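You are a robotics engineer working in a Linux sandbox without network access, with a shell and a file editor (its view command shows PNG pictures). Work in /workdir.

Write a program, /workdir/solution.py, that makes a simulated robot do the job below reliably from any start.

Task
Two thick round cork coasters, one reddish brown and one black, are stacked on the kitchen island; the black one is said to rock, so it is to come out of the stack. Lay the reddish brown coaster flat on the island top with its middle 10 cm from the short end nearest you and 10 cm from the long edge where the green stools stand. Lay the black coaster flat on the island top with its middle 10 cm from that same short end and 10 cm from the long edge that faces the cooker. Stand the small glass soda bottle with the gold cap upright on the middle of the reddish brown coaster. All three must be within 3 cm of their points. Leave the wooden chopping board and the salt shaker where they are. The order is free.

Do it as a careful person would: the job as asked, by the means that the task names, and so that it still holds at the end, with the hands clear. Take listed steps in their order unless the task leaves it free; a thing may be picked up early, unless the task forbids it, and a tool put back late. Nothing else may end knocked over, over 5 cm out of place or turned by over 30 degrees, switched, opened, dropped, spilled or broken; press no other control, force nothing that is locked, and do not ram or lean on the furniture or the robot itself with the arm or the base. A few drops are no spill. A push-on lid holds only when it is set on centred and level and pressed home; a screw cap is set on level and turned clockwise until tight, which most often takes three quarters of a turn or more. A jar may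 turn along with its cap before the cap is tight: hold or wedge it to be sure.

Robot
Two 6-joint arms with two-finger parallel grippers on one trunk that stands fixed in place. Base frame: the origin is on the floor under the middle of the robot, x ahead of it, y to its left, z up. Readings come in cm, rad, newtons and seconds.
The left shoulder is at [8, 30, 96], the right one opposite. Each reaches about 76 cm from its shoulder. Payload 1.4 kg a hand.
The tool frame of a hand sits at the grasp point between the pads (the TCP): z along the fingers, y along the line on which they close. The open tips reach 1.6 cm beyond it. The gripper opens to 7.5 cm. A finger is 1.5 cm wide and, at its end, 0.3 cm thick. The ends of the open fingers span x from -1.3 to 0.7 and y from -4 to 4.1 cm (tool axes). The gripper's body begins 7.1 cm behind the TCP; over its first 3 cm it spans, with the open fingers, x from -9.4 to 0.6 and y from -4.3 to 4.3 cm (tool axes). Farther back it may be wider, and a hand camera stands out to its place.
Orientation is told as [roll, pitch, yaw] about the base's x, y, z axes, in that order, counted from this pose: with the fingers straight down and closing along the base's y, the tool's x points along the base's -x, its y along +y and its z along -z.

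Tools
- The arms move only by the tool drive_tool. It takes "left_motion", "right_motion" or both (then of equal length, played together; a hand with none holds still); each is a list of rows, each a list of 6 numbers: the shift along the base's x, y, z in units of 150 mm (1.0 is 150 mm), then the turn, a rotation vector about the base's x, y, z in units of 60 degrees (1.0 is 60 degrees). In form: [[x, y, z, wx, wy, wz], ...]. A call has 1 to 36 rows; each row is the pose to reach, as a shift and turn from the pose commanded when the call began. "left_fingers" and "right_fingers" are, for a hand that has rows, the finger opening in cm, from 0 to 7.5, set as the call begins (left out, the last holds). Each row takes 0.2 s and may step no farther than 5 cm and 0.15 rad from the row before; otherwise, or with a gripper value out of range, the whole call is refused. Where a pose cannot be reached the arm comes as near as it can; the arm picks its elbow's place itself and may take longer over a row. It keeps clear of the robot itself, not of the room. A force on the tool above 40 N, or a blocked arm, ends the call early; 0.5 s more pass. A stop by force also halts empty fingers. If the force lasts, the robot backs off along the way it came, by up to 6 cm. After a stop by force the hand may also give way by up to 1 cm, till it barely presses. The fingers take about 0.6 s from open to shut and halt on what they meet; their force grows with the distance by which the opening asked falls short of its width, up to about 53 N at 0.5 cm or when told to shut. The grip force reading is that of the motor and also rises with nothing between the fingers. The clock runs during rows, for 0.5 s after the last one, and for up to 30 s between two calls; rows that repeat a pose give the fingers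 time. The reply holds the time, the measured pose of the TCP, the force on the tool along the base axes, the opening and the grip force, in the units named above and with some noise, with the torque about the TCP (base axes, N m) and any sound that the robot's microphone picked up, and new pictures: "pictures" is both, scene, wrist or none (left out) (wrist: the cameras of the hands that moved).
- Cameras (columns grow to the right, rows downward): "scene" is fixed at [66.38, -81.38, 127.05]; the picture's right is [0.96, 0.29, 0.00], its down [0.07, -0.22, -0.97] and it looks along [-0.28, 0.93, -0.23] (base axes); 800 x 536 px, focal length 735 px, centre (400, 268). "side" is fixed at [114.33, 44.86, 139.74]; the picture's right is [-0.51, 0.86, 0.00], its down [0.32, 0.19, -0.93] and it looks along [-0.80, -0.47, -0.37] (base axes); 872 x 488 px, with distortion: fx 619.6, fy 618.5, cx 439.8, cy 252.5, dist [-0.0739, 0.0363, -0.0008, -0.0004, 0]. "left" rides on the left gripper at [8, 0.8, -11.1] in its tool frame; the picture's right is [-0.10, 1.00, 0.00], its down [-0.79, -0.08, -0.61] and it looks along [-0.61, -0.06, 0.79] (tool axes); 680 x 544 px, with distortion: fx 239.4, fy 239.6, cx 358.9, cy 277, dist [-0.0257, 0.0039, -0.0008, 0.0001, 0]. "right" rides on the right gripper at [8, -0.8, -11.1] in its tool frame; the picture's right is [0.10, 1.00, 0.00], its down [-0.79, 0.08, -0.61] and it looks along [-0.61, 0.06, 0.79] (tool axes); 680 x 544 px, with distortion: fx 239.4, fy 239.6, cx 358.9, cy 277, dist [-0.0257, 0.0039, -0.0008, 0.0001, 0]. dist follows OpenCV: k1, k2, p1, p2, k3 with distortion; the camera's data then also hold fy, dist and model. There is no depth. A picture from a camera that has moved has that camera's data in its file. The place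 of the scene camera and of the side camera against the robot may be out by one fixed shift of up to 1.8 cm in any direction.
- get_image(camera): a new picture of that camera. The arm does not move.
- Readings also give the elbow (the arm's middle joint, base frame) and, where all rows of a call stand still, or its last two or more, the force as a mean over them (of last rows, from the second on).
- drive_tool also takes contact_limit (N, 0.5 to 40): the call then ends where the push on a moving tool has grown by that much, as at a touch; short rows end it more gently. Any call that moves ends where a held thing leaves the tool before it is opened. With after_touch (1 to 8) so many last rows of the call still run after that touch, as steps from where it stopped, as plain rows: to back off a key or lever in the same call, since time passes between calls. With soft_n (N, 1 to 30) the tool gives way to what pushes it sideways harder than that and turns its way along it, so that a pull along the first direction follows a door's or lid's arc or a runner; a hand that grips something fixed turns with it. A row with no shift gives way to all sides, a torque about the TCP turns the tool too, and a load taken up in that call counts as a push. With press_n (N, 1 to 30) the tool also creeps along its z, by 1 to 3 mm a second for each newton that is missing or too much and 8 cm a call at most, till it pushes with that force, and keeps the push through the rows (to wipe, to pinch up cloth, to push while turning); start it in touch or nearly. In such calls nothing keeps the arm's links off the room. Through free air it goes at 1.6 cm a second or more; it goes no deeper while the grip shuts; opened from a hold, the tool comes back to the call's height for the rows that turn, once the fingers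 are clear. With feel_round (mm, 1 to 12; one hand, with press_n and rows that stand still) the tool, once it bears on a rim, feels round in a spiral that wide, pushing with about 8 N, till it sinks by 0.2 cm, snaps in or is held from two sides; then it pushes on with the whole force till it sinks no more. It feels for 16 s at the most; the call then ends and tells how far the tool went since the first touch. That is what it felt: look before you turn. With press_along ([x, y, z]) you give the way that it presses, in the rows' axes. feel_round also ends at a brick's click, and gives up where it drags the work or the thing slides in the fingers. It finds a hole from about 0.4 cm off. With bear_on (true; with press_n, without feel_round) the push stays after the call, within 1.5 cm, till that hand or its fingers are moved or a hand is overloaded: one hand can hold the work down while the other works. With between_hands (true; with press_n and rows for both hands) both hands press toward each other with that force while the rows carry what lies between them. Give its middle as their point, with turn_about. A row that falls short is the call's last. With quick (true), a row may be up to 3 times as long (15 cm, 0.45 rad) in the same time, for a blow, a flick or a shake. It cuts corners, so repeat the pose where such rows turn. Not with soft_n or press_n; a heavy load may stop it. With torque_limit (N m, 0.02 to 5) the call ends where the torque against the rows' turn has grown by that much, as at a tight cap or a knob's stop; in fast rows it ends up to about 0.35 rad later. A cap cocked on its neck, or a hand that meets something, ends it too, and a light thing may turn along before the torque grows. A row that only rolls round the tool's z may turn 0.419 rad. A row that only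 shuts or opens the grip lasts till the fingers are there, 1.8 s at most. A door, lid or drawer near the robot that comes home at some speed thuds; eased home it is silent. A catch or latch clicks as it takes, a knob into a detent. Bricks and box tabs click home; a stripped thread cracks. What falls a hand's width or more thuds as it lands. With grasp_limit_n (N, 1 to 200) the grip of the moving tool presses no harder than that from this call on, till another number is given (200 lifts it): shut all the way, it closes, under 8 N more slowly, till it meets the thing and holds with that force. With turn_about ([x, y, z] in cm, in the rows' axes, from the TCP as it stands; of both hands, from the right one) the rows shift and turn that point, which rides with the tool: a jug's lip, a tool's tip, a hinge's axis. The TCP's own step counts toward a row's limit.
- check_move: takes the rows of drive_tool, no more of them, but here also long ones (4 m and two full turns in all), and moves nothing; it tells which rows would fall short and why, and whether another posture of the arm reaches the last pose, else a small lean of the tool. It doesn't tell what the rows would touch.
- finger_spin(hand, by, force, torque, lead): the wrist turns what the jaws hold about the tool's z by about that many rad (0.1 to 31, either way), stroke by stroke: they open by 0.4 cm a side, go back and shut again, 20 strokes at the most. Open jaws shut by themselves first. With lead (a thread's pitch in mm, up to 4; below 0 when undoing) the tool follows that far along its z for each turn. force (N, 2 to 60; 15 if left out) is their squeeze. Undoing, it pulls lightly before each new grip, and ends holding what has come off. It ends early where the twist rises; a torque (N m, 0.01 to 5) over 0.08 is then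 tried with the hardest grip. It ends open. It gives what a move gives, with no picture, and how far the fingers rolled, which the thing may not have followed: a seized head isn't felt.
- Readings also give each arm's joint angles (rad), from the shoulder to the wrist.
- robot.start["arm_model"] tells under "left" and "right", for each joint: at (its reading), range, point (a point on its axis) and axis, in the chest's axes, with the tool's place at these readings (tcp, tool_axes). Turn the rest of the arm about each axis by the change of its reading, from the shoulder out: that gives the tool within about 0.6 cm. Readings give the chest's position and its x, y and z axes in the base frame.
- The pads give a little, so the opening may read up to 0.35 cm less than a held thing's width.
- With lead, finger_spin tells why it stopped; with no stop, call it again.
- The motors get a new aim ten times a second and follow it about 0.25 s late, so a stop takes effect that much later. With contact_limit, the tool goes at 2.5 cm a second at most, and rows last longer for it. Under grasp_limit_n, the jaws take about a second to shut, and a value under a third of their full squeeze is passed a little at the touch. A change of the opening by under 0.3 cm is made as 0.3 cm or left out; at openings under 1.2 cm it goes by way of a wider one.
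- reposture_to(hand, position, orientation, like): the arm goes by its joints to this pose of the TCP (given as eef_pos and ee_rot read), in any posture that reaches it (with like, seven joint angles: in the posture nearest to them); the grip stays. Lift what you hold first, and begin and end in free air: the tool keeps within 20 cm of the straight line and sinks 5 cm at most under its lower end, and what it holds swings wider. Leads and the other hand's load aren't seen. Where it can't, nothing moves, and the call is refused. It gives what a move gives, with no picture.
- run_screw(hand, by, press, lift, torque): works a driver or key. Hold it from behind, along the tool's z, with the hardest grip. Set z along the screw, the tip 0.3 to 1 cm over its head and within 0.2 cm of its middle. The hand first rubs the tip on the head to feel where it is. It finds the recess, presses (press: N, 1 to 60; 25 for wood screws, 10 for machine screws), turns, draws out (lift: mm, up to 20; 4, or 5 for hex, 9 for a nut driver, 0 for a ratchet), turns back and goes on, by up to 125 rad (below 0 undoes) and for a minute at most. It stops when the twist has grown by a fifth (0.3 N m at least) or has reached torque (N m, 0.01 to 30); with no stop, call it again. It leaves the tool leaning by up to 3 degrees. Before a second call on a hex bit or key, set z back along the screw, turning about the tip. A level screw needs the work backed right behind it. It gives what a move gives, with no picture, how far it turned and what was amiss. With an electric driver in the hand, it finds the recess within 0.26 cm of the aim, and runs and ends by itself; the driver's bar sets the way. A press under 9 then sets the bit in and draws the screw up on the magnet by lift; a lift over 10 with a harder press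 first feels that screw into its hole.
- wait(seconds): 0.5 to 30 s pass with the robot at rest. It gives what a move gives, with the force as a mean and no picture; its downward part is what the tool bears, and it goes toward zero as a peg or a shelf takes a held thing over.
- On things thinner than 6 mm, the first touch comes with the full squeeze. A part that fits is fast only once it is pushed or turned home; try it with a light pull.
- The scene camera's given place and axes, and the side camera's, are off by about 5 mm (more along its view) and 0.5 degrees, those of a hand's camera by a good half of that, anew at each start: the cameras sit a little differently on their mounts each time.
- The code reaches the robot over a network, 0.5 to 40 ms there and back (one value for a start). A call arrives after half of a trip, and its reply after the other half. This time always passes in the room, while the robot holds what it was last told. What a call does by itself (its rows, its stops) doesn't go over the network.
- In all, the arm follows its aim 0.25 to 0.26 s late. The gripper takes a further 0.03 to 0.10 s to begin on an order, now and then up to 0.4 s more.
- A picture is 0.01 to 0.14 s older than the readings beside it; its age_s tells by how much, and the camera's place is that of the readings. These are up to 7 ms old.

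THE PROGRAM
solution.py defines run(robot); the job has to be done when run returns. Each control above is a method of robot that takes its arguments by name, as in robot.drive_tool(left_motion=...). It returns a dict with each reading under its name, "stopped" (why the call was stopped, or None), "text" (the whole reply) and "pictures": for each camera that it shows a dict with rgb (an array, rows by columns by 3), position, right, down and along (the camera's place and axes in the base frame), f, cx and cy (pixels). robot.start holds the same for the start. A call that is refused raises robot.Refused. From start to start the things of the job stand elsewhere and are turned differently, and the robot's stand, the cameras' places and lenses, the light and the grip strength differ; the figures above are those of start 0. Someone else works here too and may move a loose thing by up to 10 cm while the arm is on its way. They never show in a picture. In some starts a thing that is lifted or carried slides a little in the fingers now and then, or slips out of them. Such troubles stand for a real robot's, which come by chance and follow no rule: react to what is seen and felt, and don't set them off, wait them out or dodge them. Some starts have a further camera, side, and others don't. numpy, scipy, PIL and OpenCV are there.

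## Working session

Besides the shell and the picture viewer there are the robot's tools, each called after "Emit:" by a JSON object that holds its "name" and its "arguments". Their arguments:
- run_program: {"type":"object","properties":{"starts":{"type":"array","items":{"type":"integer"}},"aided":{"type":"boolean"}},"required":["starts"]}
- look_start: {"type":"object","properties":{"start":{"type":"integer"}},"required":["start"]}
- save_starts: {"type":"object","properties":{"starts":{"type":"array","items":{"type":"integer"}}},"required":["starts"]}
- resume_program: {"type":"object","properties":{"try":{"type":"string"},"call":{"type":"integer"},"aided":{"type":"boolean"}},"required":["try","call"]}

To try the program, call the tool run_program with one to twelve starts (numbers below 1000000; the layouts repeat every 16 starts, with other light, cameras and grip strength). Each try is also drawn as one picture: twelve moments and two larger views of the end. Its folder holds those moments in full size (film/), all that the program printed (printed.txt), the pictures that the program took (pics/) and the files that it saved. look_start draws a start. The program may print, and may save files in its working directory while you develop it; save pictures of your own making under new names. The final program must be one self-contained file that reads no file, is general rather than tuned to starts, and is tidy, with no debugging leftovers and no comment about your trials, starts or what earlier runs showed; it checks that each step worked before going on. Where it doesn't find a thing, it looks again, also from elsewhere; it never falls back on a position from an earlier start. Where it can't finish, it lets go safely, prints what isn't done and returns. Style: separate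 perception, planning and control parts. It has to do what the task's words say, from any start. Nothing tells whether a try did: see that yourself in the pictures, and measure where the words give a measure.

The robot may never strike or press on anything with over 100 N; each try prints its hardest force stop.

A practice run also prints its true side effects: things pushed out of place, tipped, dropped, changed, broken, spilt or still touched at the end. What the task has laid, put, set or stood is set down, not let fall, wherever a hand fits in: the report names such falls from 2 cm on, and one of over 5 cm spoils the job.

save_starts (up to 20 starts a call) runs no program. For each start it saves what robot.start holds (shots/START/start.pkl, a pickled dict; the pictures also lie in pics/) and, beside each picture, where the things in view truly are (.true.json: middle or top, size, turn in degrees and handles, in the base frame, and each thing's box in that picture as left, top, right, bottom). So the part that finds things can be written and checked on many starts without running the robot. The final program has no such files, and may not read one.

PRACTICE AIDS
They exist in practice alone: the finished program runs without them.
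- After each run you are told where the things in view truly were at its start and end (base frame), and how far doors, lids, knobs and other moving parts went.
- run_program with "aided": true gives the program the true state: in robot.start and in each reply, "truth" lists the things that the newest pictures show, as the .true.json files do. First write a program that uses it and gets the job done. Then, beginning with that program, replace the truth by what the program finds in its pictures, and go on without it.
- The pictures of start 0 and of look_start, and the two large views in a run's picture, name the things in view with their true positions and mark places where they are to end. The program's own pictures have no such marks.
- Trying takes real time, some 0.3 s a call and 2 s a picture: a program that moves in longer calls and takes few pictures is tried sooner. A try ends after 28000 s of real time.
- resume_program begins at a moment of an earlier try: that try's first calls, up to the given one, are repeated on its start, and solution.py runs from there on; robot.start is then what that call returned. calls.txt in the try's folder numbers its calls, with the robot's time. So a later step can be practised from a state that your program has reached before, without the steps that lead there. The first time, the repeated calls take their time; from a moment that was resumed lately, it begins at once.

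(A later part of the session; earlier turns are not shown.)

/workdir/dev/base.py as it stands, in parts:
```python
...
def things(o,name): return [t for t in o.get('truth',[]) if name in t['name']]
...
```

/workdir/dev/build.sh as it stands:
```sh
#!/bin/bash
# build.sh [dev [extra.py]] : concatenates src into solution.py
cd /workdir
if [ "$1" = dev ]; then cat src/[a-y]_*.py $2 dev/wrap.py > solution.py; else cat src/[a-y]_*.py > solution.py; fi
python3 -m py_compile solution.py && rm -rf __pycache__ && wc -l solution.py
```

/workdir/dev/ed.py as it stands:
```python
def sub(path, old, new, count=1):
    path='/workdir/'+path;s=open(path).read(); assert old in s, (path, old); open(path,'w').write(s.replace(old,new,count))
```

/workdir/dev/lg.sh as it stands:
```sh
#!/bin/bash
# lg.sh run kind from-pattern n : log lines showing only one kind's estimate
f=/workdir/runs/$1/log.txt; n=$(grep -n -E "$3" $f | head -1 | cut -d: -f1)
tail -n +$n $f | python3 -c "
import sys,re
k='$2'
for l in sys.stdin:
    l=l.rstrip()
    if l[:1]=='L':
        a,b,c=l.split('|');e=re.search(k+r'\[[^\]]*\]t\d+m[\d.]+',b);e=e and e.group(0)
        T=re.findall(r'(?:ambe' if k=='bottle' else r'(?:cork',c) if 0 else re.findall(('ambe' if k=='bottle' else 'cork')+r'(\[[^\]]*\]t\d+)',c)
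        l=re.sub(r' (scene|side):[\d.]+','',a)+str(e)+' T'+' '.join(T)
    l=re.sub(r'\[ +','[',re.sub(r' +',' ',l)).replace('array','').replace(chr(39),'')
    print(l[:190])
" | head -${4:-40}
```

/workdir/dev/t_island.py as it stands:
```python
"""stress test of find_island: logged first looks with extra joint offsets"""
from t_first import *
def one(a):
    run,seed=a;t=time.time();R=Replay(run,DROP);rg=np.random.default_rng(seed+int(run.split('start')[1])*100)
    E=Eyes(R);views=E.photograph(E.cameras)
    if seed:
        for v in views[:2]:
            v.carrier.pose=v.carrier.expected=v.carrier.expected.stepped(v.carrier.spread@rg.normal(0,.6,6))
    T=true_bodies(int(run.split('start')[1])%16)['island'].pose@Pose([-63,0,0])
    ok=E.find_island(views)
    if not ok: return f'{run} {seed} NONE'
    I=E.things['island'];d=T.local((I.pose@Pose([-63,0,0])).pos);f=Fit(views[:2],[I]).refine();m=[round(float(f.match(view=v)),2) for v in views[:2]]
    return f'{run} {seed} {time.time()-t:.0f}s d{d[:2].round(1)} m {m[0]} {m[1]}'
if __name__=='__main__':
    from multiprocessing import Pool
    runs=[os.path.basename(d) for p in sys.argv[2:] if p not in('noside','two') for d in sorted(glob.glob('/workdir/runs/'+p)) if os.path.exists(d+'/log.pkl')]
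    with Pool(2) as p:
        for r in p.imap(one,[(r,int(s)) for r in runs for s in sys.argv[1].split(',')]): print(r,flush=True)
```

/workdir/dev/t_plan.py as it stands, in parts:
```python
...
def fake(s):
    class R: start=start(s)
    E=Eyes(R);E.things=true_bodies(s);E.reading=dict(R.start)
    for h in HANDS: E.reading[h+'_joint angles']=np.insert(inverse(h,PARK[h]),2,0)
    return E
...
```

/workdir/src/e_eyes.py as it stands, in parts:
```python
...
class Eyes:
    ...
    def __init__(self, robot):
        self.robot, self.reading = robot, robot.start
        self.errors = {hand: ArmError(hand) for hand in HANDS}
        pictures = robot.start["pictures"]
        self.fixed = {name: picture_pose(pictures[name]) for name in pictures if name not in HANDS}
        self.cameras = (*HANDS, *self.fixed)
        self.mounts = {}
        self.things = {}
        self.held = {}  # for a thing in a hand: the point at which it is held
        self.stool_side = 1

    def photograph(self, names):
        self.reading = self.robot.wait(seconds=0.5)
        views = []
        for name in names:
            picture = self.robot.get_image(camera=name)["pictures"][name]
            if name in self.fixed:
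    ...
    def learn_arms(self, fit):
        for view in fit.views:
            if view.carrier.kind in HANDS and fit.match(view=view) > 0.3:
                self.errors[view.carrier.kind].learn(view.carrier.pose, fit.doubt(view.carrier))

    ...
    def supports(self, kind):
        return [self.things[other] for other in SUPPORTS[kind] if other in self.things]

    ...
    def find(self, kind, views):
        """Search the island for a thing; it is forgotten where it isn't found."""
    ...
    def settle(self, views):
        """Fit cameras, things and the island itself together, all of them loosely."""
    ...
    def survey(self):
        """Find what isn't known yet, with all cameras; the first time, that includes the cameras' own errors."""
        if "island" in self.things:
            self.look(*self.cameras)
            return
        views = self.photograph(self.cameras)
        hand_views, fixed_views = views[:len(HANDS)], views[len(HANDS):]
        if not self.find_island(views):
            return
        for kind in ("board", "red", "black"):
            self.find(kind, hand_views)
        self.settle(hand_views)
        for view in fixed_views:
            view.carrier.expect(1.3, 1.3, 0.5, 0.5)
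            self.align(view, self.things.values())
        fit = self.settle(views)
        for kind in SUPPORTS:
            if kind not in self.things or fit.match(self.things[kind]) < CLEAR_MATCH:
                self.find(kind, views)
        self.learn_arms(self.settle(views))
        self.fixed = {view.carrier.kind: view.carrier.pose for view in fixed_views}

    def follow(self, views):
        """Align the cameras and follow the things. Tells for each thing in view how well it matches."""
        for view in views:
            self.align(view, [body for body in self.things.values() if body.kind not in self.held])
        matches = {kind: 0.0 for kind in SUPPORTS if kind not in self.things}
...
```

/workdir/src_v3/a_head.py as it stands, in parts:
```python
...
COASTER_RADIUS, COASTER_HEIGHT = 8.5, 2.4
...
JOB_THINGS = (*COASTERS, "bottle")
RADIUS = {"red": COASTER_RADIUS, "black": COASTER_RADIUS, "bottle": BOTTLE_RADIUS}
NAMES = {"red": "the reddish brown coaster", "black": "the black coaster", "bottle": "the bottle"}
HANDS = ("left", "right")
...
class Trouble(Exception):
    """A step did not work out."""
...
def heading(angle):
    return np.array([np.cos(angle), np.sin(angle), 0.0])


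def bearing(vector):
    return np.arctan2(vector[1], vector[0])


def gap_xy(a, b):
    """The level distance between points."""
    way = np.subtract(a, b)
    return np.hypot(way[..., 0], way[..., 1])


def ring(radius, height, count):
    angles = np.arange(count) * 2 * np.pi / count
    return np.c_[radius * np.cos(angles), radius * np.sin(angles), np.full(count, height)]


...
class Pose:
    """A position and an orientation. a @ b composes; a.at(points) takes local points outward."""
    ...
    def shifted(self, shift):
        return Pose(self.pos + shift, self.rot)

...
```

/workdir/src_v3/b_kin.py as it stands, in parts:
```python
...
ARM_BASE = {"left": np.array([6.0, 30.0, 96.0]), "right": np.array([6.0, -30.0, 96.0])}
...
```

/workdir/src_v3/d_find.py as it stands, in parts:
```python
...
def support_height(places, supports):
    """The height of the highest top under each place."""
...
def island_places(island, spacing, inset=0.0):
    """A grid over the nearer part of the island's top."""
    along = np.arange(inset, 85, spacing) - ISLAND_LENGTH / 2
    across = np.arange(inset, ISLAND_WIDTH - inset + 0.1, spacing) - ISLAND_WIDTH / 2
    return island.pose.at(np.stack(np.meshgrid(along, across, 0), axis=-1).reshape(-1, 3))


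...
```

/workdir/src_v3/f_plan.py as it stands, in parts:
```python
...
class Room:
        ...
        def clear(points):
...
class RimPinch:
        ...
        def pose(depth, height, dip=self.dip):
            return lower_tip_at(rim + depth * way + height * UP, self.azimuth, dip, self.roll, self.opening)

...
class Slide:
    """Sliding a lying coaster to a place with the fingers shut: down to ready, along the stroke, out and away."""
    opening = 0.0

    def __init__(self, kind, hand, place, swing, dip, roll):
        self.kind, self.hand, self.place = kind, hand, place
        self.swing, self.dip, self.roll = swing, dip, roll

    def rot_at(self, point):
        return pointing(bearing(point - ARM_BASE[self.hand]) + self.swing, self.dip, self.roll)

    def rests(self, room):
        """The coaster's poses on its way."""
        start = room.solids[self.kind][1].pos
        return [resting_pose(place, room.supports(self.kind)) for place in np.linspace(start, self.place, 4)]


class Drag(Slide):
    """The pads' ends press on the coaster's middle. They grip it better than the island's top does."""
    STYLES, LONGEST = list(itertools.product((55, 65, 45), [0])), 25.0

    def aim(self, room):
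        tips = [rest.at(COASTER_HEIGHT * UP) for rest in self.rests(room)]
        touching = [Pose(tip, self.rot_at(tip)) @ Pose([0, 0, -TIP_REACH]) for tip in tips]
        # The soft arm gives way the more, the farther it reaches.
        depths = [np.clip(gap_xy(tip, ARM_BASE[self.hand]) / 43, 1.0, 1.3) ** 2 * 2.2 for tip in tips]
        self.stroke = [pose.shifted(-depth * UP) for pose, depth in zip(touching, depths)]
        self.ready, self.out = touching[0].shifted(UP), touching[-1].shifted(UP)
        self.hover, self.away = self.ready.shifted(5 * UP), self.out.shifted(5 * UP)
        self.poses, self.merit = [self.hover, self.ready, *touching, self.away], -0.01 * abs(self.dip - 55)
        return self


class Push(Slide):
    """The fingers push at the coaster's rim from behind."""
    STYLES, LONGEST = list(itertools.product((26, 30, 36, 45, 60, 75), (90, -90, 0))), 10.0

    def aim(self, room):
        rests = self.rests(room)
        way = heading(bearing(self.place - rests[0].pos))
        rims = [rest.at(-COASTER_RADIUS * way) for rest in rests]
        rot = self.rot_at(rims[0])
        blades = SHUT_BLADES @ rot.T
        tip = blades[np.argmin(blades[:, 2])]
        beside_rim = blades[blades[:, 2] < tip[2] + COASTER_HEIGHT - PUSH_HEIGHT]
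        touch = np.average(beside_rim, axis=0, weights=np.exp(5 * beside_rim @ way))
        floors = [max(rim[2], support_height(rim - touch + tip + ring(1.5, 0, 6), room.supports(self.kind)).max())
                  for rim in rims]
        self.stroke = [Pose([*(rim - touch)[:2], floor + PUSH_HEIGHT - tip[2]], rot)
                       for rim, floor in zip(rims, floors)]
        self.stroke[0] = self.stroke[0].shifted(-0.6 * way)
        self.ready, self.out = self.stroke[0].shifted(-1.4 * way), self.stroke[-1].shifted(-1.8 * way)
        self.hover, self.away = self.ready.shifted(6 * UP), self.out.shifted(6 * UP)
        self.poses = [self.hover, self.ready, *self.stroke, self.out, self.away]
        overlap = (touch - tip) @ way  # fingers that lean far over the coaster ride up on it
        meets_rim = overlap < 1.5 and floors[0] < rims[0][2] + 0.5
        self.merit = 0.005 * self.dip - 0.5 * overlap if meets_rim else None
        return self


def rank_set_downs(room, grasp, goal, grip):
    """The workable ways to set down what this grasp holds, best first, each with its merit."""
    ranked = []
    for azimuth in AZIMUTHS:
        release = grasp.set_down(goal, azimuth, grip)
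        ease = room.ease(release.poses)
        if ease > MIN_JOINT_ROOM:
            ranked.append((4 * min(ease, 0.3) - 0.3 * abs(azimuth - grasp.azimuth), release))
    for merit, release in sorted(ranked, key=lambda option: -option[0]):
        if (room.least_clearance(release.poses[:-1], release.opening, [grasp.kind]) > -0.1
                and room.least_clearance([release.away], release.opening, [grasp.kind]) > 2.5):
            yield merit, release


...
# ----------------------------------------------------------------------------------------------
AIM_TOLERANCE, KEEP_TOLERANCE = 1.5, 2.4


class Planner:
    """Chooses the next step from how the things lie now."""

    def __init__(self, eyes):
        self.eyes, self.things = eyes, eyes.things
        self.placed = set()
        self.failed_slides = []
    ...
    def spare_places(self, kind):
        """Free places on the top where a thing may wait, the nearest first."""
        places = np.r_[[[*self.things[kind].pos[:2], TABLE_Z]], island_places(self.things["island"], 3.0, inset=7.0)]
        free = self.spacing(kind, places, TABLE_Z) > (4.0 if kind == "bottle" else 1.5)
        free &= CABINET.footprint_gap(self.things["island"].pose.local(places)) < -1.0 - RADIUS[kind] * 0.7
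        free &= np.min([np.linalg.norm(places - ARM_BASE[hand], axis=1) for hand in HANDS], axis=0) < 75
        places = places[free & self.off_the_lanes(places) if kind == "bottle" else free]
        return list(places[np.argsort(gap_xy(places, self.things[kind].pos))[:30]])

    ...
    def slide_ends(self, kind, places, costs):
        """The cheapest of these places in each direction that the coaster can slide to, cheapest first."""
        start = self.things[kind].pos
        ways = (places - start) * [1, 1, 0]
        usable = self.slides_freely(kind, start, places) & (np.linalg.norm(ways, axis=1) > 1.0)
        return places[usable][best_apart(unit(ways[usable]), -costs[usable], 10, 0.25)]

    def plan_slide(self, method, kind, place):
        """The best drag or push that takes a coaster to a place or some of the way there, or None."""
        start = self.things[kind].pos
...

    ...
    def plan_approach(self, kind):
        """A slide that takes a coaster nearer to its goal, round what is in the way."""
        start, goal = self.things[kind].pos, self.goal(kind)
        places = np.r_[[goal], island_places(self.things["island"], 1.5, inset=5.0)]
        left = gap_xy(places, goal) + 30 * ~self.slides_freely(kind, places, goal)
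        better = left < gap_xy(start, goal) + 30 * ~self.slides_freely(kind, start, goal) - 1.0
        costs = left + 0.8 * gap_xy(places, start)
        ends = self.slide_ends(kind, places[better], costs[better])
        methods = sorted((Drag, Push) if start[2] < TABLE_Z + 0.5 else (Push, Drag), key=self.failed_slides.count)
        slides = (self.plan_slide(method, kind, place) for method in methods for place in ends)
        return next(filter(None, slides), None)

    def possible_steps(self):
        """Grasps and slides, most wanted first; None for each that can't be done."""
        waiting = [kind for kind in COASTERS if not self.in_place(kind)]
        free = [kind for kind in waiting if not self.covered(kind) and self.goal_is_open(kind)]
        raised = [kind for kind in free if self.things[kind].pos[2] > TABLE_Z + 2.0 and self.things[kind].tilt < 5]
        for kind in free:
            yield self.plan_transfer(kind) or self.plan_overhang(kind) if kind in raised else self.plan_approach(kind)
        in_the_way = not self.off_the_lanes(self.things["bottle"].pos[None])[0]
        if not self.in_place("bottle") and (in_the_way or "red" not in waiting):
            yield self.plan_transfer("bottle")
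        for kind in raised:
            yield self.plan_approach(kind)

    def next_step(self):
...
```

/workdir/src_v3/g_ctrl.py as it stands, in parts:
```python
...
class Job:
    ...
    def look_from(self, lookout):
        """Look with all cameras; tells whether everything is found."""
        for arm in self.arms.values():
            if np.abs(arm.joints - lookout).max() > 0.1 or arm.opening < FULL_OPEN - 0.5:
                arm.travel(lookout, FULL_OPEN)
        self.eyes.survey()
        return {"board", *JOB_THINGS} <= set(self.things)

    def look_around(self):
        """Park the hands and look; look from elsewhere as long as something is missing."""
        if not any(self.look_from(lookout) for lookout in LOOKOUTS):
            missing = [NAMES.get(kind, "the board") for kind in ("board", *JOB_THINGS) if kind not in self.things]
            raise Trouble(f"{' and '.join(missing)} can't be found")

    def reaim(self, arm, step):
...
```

```bash
cd /workdir/dev && export OMP_NUM_THREADS=1 OPENBLAS_NUM_THREADS=1 && python3 - <<'E'
from ed import sub
# perception: start afresh when the first survey is incomplete
sub('src/e_eyes.py','''        self.stool_side = 1

''','''        self.stool_side = 1
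        self.fresh_starts = 3

    def missing(self):
        return [kind for kind in ("board", *JOB_THINGS) if kind not in self.things]

''')
sub('src/e_eyes.py','''                self.find(kind, views)
        self.learn_arms(self.settle(views))
''','''                self.find(kind, views)
        if self.missing() and self.fresh_starts:
            # The cameras may be wrongly aligned, which would mislead all later looks.
            self.fresh_starts -= 1
            self.things.clear()
            return
        self.learn_arms(self.settle(views))
''')
sub('src/g_ctrl.py','''        return {"board", *JOB_THINGS} <= set(self.things)
''','''        return not self.eyes.missing()
''')
sub('src/g_ctrl.py','''            missing = [NAMES.get(kind, "the board") for kind in ("board", *JOB_THINGS) if kind not in self.things]
            raise Trouble(f"{' and '.join(missing)} can't be found")
''','''            raise Trouble(" and ".join(NAMES[kind] for kind in self.eyes.missing()) + " can't be found")
''')
sub('src/a_head.py','''"bottle": "the bottle"}''','''"bottle": "the bottle", "board": "the board"}''')
# planning
sub('src/f_plan.py','''    STYLES, LONGEST = list(itertools.product((55, 65, 45), [0])), 25.0
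''','''    STYLES = list(itertools.product((55, 65, 45), [0]))
    LONGEST, BEHIND, FARTHEST = 25.0, 0.0, 67.0
''')
sub('src/f_plan.py','''    STYLES, LONGEST = list(itertools.product((26, 30, 36, 45, 60, 75), (90, -90, 0))), 10.0
''','''    STYLES = list(itertools.product((26, 30, 36, 45, 60, 75), (90, -90, 0)))
    LONGEST, BEHIND, FARTHEST = 10.0, COASTER_RADIUS + 2.0, 76.0
''')
sub('src/f_plan.py','''    """Sliding a lying coaster to a place with the fingers shut: down to ready, along the stroke, out and away."""
''','''    """Sliding a lying coaster to a place with the fingers shut: down to ready, along the stroke, out and away.

    Each way to slide has its STYLES (dip and roll, degrees) and its LONGEST stroke. The fingertips come down
    so far BEHIND the coaster's middle, and can do so at the FARTHEST that far from their arm's base.
    """
''')
sub('src/f_plan.py','''    ranked = []
    for hand, swing, style in itertools.product(HANDS, (0.0, 0.5, -0.5), method.STYLES):
''','''    start, ranked = rooms["left"].solids[kind][1].pos, []
    landing = start - method.BEHIND * heading(bearing(place - start))
    hands = [hand for hand in HANDS if gap_xy(landing, ARM_BASE[hand]) < method.FARTHEST]
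    for hand, swing, style in itertools.product(hands, (0.0, 0.5, -0.5), method.STYLES):
''')
sub('src/f_plan.py','''-costs[usable], 10, 0.25)]''','''-costs[usable], 40, 0.16)]''')
sub('src/f_plan.py','''        costs = left + 0.8 * gap_xy(places, start)
''','''        better &= base_gaps(places).min(axis=0) < max(base_gaps(start).min(), HANDY_RANGE)
        costs = left + 0.8 * gap_xy(places, start)
''')
sub('src/f_plan.py','''    def possible_steps(self):''','''    def plan_tack(self, kind):
        """A push that brings a far coaster nearer to the robot and leaves it on its support.

        Far out a hand can push only across its arm, so the hands take turns, each gaining a little.
        """
        start = self.things[kind].pos
        places = island_places(self.things["island"], 0.7, inset=5.0)
        places = places[gap_xy(places, start) < Push.LONGEST]
        borne = support_height(places[:, None] + ring(3.5, 0, 8), self.eyes.supports(kind)).min(axis=1) > start[2] - 0.5
        gains = base_gaps(start).mean() - base_gaps(places).mean(axis=0)
        useful = borne & (gains > 0.4) & (base_gaps(start).max() > HANDY_RANGE - 5)
        ends = self.slide_ends(kind, places[useful], -gains[useful])
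        return next(filter(None, (self.plan_slide(Push, kind, place) for place in ends)), None)

    def possible_steps(self):''')
sub('src/f_plan.py','''        for kind in raised:
            yield self.plan_approach(kind)
''','''        for kind in free:
            yield self.plan_tack(kind)
        for kind in raised:
            yield self.plan_approach(kind)
''')
sub('src/f_plan.py','''AIM_TOLERANCE, KEEP_TOLERANCE = 1.5, 2.4

''','''AIM_TOLERANCE, KEEP_TOLERANCE = 1.5, 2.4
HANDY_RANGE = 69.0  # a coaster farther than this from an arm's base can't be pushed any nearer to it


def base_gaps(places):
    """The level distances of places from each arm's base."""
    return np.array([gap_xy(places, ARM_BASE[hand]) for hand in HANDS])

''')
sub('src/f_plan.py','''        free &= np.min([np.linalg.norm(places - ARM_BASE[hand], axis=1) for hand in HANDS], axis=0) < 75
''','''        free &= base_gaps(places).min(axis=0) < (75 if kind == "bottle" else HANDY_RANGE)
''')
E
time python3 t_moved.py 13 4 12 15 | cut -c1-420
```

```text
13 (10, 0) True Pushld30r-90[71.  4. 93.]>[69. -5.] r1 raz45d17>[ 73. -27.]hi95 r1,1 10s
13 (5, 1) True Pushld36r-90[67.  1. 93.]>[65. -4.] r1 raz35d17>[ 73. -27.]hi95 r1,1 6s
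13 (7, 6) True Pushld30r-90[65.  6. 93.]>[61. -0.] r1 raz35d17>[ 73. -27.]hi95 r1,1 13s
4 (10, 0) False bottle:laz-15d10>[48. 24.]hi94 r1,1 STUCK red[48. 24. 90.] black[75. -2. 93.] bottle[48. 24. 92.] 27s
4 (5, 1) True Pushld30r-90[70. -1. 93.]>[68. -8.] r1 raz65d17>[ 48. -26.]hi95 r1,1 4s
4 (7, 6) True Pushrd30r90[72.  4. 93.]>[72.  6.] r1 laz-60d21>[ 48. -26.]hi96 r1,1 4s
12 (10, 0) True Pushld30r-90[73.  3. 93.]>[73. -3.] r4 raz55d17>[ 48. -21.]hi95 r1,1 5s
12 (5, 1) True Pushld36r-90[68.  4. 93.]>[67. -3.] r3 raz70d17>[ 48. -21.]hi95 r1,1 4s
12 (7, 6) True Pushld36r90[70.  9. 93.]>[73. -1.] r1 Pushld30r-90[73. -1. 93.]>[73. -3.] r4 raz55d17>[ 48. -21.]hi95 r1,1 12s
15 (10, 0) True Pushld30r-90[72. -2. 93.]>[70. -8.] r1 raz60d17>[ 48. -26.]hi95 r1,1 3s
15 (5, 1) True Pushld36r-90[66. -1. 93.]>[65. -8.] r1 raz70d17>[ 48. -26.]hi95 r1,1 3s
15 (7, 6) True Pushrd36r90[68.  4. 93.]>[68.  6.] r1 laz-65d21>[ 48. -26.]hi96 r1,1 3s
real	0m47.990s
user	1m27.994s
sys	0m0.463s
```

```bash
cd /workdir/dev && export OMP_NUM_THREADS=1 OPENBLAS_NUM_THREADS=1 && cat > /tmp/d1.py <<'E'
import sys; sys.path.insert(0,'/workdir/dev')
from t_plan import *
E=fake(4);E.things['red'].pose=Pose([48,24,90]);E.things['bottle'].pose=Pose([48,24,92.4]);E.things['black'].pose=E.things['black'].pose.shifted([10,0,0]);P=Planner(E);s=E.things['black'].pos;print(s,E.things['board'].pos,base_gaps(s))
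for ang in list(range(70,111,4))+list(range(-70,-111,-4)):
    pl=s+8*heading(np.radians(ang));p=P.plan_slide(Push,'black',pl);print(ang,pl,base_gaps(pl),p and (p.hand,p.dip,p.roll,p.swing))
E
python3 /tmp/d1.py
```

```text
[74.8 -2.4 92.8] [75.3 -0.7 90. ] [76.05 74.13]
70 [77.54  5.12 92.8 ] [75.74 79.69] ('right', 30, 90, 0.0)
74 [77.01  5.29 92.8 ] [75.18 79.29] ('right', 30, 90, 0.0)
78 [76.46  5.43 92.8 ] [74.63 78.87] ('right', 30, 90, 0.0)
82 [75.91  5.52 92.8 ] [74.07 78.42] None
86 [75.36  5.58 92.8 ] [73.53 77.95] None
90 [74.8  5.6 92.8] [73.   77.46] None
94 [74.24  5.58 92.8 ] [72.48 76.96] None
98 [73.69  5.52 92.8 ] [71.98 76.44] None
102 [73.14  5.43 92.8 ] [71.49 75.91] None
106 [72.59  5.29 92.8 ] [71.03 75.37] None
110 [72.06  5.12 92.8 ] [70.59 74.82] None
-70 [77.54 -9.92 92.8 ] [81.92 74.3 ] None
-74 [ 77.01 -10.09  92.8 ] [81.54 73.74] None
-78 [ 76.46 -10.23  92.8 ] [81.14 73.19] None
-82 [ 75.91 -10.32  92.8 ] [80.71 72.63] None
-86 [ 75.36 -10.38  92.8 ] [80.26 72.08] None
-90 [ 74.8 -10.4  92.8] [79.78 71.54] None
-94 [ 74.24 -10.38  92.8 ] [79.29 71.01] None
-98 [ 73.69 -10.32  92.8 ] [78.79 70.49] None
-102 [ 73.14 -10.23  92.8 ] [78.26 69.99] None
-106 [ 72.59 -10.09  92.8 ] [77.73 69.51] None
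-110 [72.06 -9.92 92.8 ] [77.19 69.05] None
```

```bash
cd /workdir/dev && export OMP_NUM_THREADS=1 OPENBLAS_NUM_THREADS=1
./build.sh dev && sed -n 76,80p ../runs/016_start93/calls.txt | cut -c1-120; time python3 t_fuzz.py 0 40 | tail -8 | cut -c1-300
```

```text
1987 solution.py
76 108.2 s drive_tool
77 109.7 s drive_tool
78 113.0 s drive_tool
79 114.1 s wait
80 114.1 s get_image
3 move 2 True red:laz-55d5>[53. 19.]hi97 r1,1 black:raz-5d5>[ 53. -31.]hi95 r1,1 black:Pushrd45r0[ 57. -23.  92.]>[ 54. -27.] r1 black:Dragrd55r0[ 54. -27.  90.]>[ 53. -31.] r1 bottle:laz-50d10>[53. 19.]hi94 r1,1 6s
8 move 2 False red:laz-45d5>[43. 24.]hi97 r1,1 black:raz-10d17>[ 43. -26.]hi95 r1,1 STUCK red[43. 24. 90.] black[ 43. -26.  90.] bottle[83. 26. 90.] 3s
30 move 0 False red:laz-45d5>[48. 24.]hi97 r1,1 black:raz-10d17>[ 48. -26.]hi95 r1,1 STUCK red[48. 24. 90.] black[ 48. -26.  90.] bottle[86. 30. 90.] 4s
38 of 40
real	2m56.023s
user	2m54.988s
sys	0m0.297s
```

Emit:
{"name": "resume_program", "arguments": {"try": "016_start93", "call": 78}}

```text
start 93: the program ran to its end; ended at 517 s after 235 calls; force stops 0; side effects: none; picture: runs/017_start93/film.png
truly, at the start (base frame, cm): cork trivet middle [62.3, -2.3, 96.4], turned -135.0 degrees; island top top [93.0, 28.6, 90.0], turned 45.0 degrees; cork trivet middle [64.3, -2.8, 94.0], turned -135.0 degrees; amber soda bottle middle [52.2, 31.7, 98.2], turned -47.0 degrees; right stool seat middle [49.5, 22.4, 74.7], slid to 13.5 (shut 0.0, open 14.0); right stool lever middle [40.1, 17.1, 66.0], turned to -0.0 degrees (shut 0.0, open 14.0)
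truly, at the end (base frame, cm): cork trivet middle [38.5, 8.6, 91.2], turned -137.0 degrees; island top top [93.0, 28.6, 90.0], turned 45.0 degrees; cork trivet middle [73.7, -26.6, 91.2], turned -143.0 degrees; amber soda bottle middle [38.6, 7.8, 100.7], turned -49.0 degrees
truly, parts that move: right stool seat slides from 0 (shut) to 140 (open) mm: 135 at the start, 135 to 135 on the way, 135 at the end; right stool lever turns from 0 (shut) to 14 (open) degrees: -0 at the start, -0 to -0 on the way, -0 at the end
the left arm can't reach a pose
All three are in place.
```

```bash
cd /workdir && dev/lg.sh 017_start93 black 'PLAN black' 75 | cut -c1-150
```

```text
PLAN black Push goal [72.8 -26.8 90. ] {hand: left, place: ([69.2, -5.7, 90. ]), swing: 0.0, dip: 30.0, roll: -90.0} 15s
#61 244 l travel<slide n17 p[75.2 13.8 100.9] dip30 e[-0.1 0.2 0. ]0.5 f[-10. 3. -1.] w0.0
L11 left:0.90(1.6,1.1) black[71.6 3.3 92.8]t0m0.96 T
TROUBLE the left arm cant reach a pose
L12 left:0.91(0.1,0.1) right:0.88(0.1,0.1) black[71.6 3.3 92.8]t0m0.93 T
#70 251 l relax<withdraw<recover n8 p[75.2 14.2 99.7] dip30 e[0.2 -0. -0.1]0.3 f[10. -2. 1.] w0.0
#71 253 l move<withdraw<recover n6 p[72.4 14.8 103.8] dip29 e[0.1 -0.2 0.8]1.3 f[8. -1. 3.] w0.0
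#72 257 l travel<look_from<look_around n16 p[32. 29.9 120.2] dip42 e[0.1 -0.1 -0.9]1.5 f[1. -1. 2.] w7.5
L13 left:0.67(0.6,1.0) right:0.90(0.1,0.1) black[71.6 3.3 92.8]t0m0.92 T
PLAN black Push goal [72.8 -26.8 90. ] {hand: left, place: ([71.2, -0.8, 90. ]), swing: 0.0, dip: 36.0, roll: -90.0} 15s
#78 279 l travel<slide n16 p[71.5 14.8 101.8] dip35 e[-0.4 0.4 0.8]0.8 f[4. 0. 3.] w0.0
L14 left:0.88(0.6,1.0) black[71.6 3.3 92.8]t0m0.95 T
#82 284 l move<slide n15 p[72.1 14.4 94.2] dip37 e[0.2 -0.1 -1.4]1.3 f[7. -1. -0.] w0.0
L15 left:0.83(0.3,0.1) black[71.6 3.3 92.8]t0m0.89 T
#86 287 l move<reach<slide n5 p[71.9 13.1 94.6] dip36 e[0.1 0. -0.5]0.5 f[8. -1. -0.] w0.0
#87 289 l move<reach<slide n3 p[71.8 13. 95. ] dip36 e[-0.1 -0. -0. ]0.3 f[7. -0. -1.] w0.0
#88 290 l move<reach<slide n6 p[71.7 11.4 96.1] dip35 e[0. 0.3 1.1]1.1 f[-5. 1. -1.] w0.0
#89 292 l move<reach<slide n4 p[71.6 11.1 96.1] dip35 e[-0. -0. 1.]0.6 f[-5. 2. 1.] w0.0
#90 293 l move<reach<slide n4 p[71.7 11. 95. ] dip36 e[0. -0.1 -0. ]0.2 f[-1. 1. 2.] w0.0
#91 294 l move<reach<slide n4 p[71.6 9.9 94.7] dip36 e[0.1 0.2 -0.4]0.4 f[-9. 3. -1.] w0.0
#92 295 l move<reach<slide n2 p[71.5 9.6 94.9] dip36 e[0. -0.2 -0.1]0.4 f[-7. 2. -1.] w0.0
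#93 297 l move<reach<slide n4 p[71.4 8.4 95.2] dip36 e[0. 0.1 0.1]0.3 f[2. 0. 0.] w0.0
#94 301 l move<slide n17 p[71.3 9.6 101.4] dip36 e[-0.3 -0.6 0.4]0.5 f[-8. 2. -2.] w0.0
L16 left:0.91(0.4,0.1) black[71.4 -0.7 92.8]t0m0.94 T
#98 306 l travel<look_from<look_around n16 p[32.2 29.7 120.5] dip42 e[0.3 0.2 -0.6]1.1 f[1. -0. 2.] w7.48
L17 left:0.66(0.4,0.8) right:0.92(0.0,0.2) black[71.4 -0.7 92.8]t0m0.91 T
PLAN black Push goal [72.8 -26.8 90. ] {hand: right, place: ([70.2, 8.2, 90. ]), swing: 0.0, dip: 30.0, roll: 90.0} 18s
#104 331 r travel<slide n16 p[72.1 -12. 101.8] dip30 e[0. -0.2 0.8]0.8 f[-5. -2. 0.] w0.0
L18 right:0.87(0.3,0.7) black[71.3 -0.7 92.8]t0m0.94 T
#108 336 r move<slide n15 p[72.3 -11.8 95.2] dip30 e[0.3 0. -0.3]0.3 f[4. 1. 1.] w0.0
L19 right:0.83(0.1,0.3) black[71.4 -0.8 92.8]t0m0.92 T
#112 339 r move<reach<slide n5 p[71.8 -10.4 94.3] dip31 e[-0.1 0.1 -0.7]0.6 f[4. 0. 0.] w0.0
#113 340 r move<reach<slide n3 p[71.8 -10.4 94.4] dip30 e[-0.1 -0. -0.6]0.4 f[-1. -0. -2.] w0.0
#114 342 r move<reach<slide n3 p[71.9 -10.6 94.9] dip30 e[0. -0. -0.1]0.2 f[-2. -0. -1.] w0.0
#115 344 r move<reach<slide n9 p[71.6 -7.4 96. ] dip29 e[0.1 -0.6 1. ]1.0 f[-4. -2. -1.] w0.0
#116 345 r move<reach<slide n4 p[71.4 -6.8 95.6] dip30 e[0. 0.1 0.7]0.5 f[-7. -3. 0.] w0.0
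#117 346 r move<reach<slide n3 p[71.4 -6.8 95. ] dip30 e[0. 0.1 0.1]0.2 f[-5. -2. 0.] w0.0
#118 348 r move<reach<slide n7 p[71.1 -4. 95. ] dip30 e[0.1 -0.1 0.1]0.3 f[-9. -3. -0.] w0.0
#119 351 r move<reach<slide n8 p[70.7 -1.1 94.9] dip30 e[0.1 -0.1 0. ]0.2 f[-8. -4. 1.] w0.0
#120 355 r move<slide n18 p[70.6 -2. 99.6] dip31 e[-0.3 0.8 -1.3]1.3 f[-5. -2. -2.] w0.0
#121 356 r move<rise<slide n4 p[70.9 -2.7 100.8] dip30 e[0.1 0.1 -0.1]0.2 f[7. 3. 0.] w0.0
L20 right:0.82(0.4,0.3) black[69.3 7.8 92.8]t0m0.95 T
#125 362 r travel<look_from<look_around n17 p[32.1 -30.3 121.4] dip43 e[0.3 -0.4 0.9]0.4 f[1. 2. 1.] w7.42
L21 left:0.65(0.1,0.1) right:0.90(0.4,0.6) black[69.2 7.8 92.8]t0m0.91 T
PLAN black Push goal [72.8 -26.8 90. ] {hand: left, place: ([66.2, -1.7, 90.7]), swing: 0.0, dip: 30.0, roll: -90.0} 11s
#131 380 l travel<slide n17 p[75.4 17.8 98.6] dip33 e[-0.4 0.3 -2.4]2.7 f[0. 0. -3.] w0.0
L22 left:0.90(0.9,0.9) black[69.2 7.8 92.8]t0m0.96 T
#135 386 l move<slide n20 p[76.1 17.3 96. ] dip29 e[0.2 -0.1 0.7]1.0 f[10. -0. 0.] w0.0
L23 left:0.90(0.3,0.2) black[69.2 7.8 92.8]t0m0.97 T
#139 390 l move<reach<slide n6 p[75.3 16.3 95. ] dip30 e[-0.1 0.1 -0. ]0.2 f[-1. -0. -1.] w0.0
#140 392 l move<reach<slide n9 p[74.6 12.7 95.8] dip29 e[0.4 0.4 0.8]1.3 f[8. -1. -0.] w0.0
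#141 393 l move<reach<slide n4 p[74.5 12.5 95.7] dip28 e[0.3 0.2 0.8]1.7 f[8. -0. 1.] w0.0
#142 394 l move<reach<slide n3 p[74.3 12.4 95.7] dip29 e[0.1 -0. 0.8]1.3 f[5. -0. 1.] w0.0
#143 397 l move<reach<slide n8 p[73.6 9.6 95.7] dip29 e[0.3 0.4 0.8]1.4 f[3. 1. -0.] w0.0
#144 398 l move<reach<slide n3 p[73.4 9.1 95.8] dip29 e[0.2 -0.2 0.8]0.9 f[4. 1. 2.] w0.0
#145 399 l move<reach<slide n3 p[73.4 9.1 95.7] dip29 e[0.2 -0.2 0.8]1.0 f[7. -0. 4.] w0.0
#146 401 l move<reach<slide n8 p[72.7 6.6 95.6] dip29 e[0.5 0.5 0.7]1.4 f[4. 1. 4.] w0.0
#147 402 l move<reach<slide n4 p[72.5 5.8 95.7] dip28 e[0.3 -0.3 0.7]1.6 f[7. -0. 4.] w0.0
#148 404 l move<reach<slide n3 p[72.4 5.9 95.6] dip29 e[0.1 -0.3 0.6]0.9 f[-5. 3. 2.] w0.0
#149 408 l move<slide n19 p[70.3 7.1 96.1] dip39 e[-2.3 -0.8 -4.8]8.9 f[-8. 3. -1.] w0.0
#150 411 l move<rise<slide n13 p[72.5 7.6 100.4] dip31 e[-0.2 -0.2 -0.5]1.2 f[9. -3. 2.] w0.0
#151 412 l move<rise<slide n3 p[72.7 7.8 100.5] dip31 e[-0. 0. -0.4]0.5 f[-1. -0. -0.] w0.0
L24 left:0.95(0.5,0.3) black[64.6 0.7 92.8]t0m0.98 T
#155 418 l travel<look_from<look_around n17 p[32.1 29.8 121.5] dip41 e[0.4 0.3 0.4]0.7 f[1. -2. 3.] w7.5
L25 left:0.66(0.4,0.7) right:0.91(0.1,0.1) black[64.6 0.6 92.8]t0m0.91 T
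PLAN black Push goal [72.8 -26.8 90. ] {hand: left, place: ([63.3, -2.7, 90. ]), swing: 0.0, dip: 36.0, roll: -90.0} 3s
#161 428 l travel<slide n16 p[69.3 10.5 101.6] dip35 e[-0.2 -0. 0.5]0.6 f[3. -0. 2.] w0.0
L26 left:0.92(0.6,1.1) black[64.6 0.6 92.8]t0m0.97 T
#165 433 l move<slide n14 p[69.7 10.5 95.5] dip36 e[0.1 0.1 -0.1]0.5 f[2. -0. 2.] w0.0
L27 left:0.89(0.1,0.2) black[64.6 0.6 92.8]t0m0.97 T
#169 436 l move<reach<slide n5 p[69.1 9.1 94.4] dip37 e[-0.1 -0. -0.7]0.9 f[5. -0. 0.] w0.0
#170 438 l move<reach<slide n3 p[69.1 9. 94.4] dip37 e[-0.1 -0.1 -0.7]0.7 f[3. -0. -1.] w0.0
#171 439 l move<reach<slide n3 p[69.2 9.1 94.5] dip36 e[-0. -0. -0.5]0.6 f[1. 0. -2.] w0.0
#172 440 l move<reach<slide n5 p[69. 7.8 95.5] dip35 e[0.4 0.3 0.5]1.1 f[10. -1. -2.] w0.0
#173 442 l move<reach<slide n3 p[68.7 7.4 95.5] dip35 e[0.1 0. 0.4]0.6 f[-7. 3. -2.] w0.0
```

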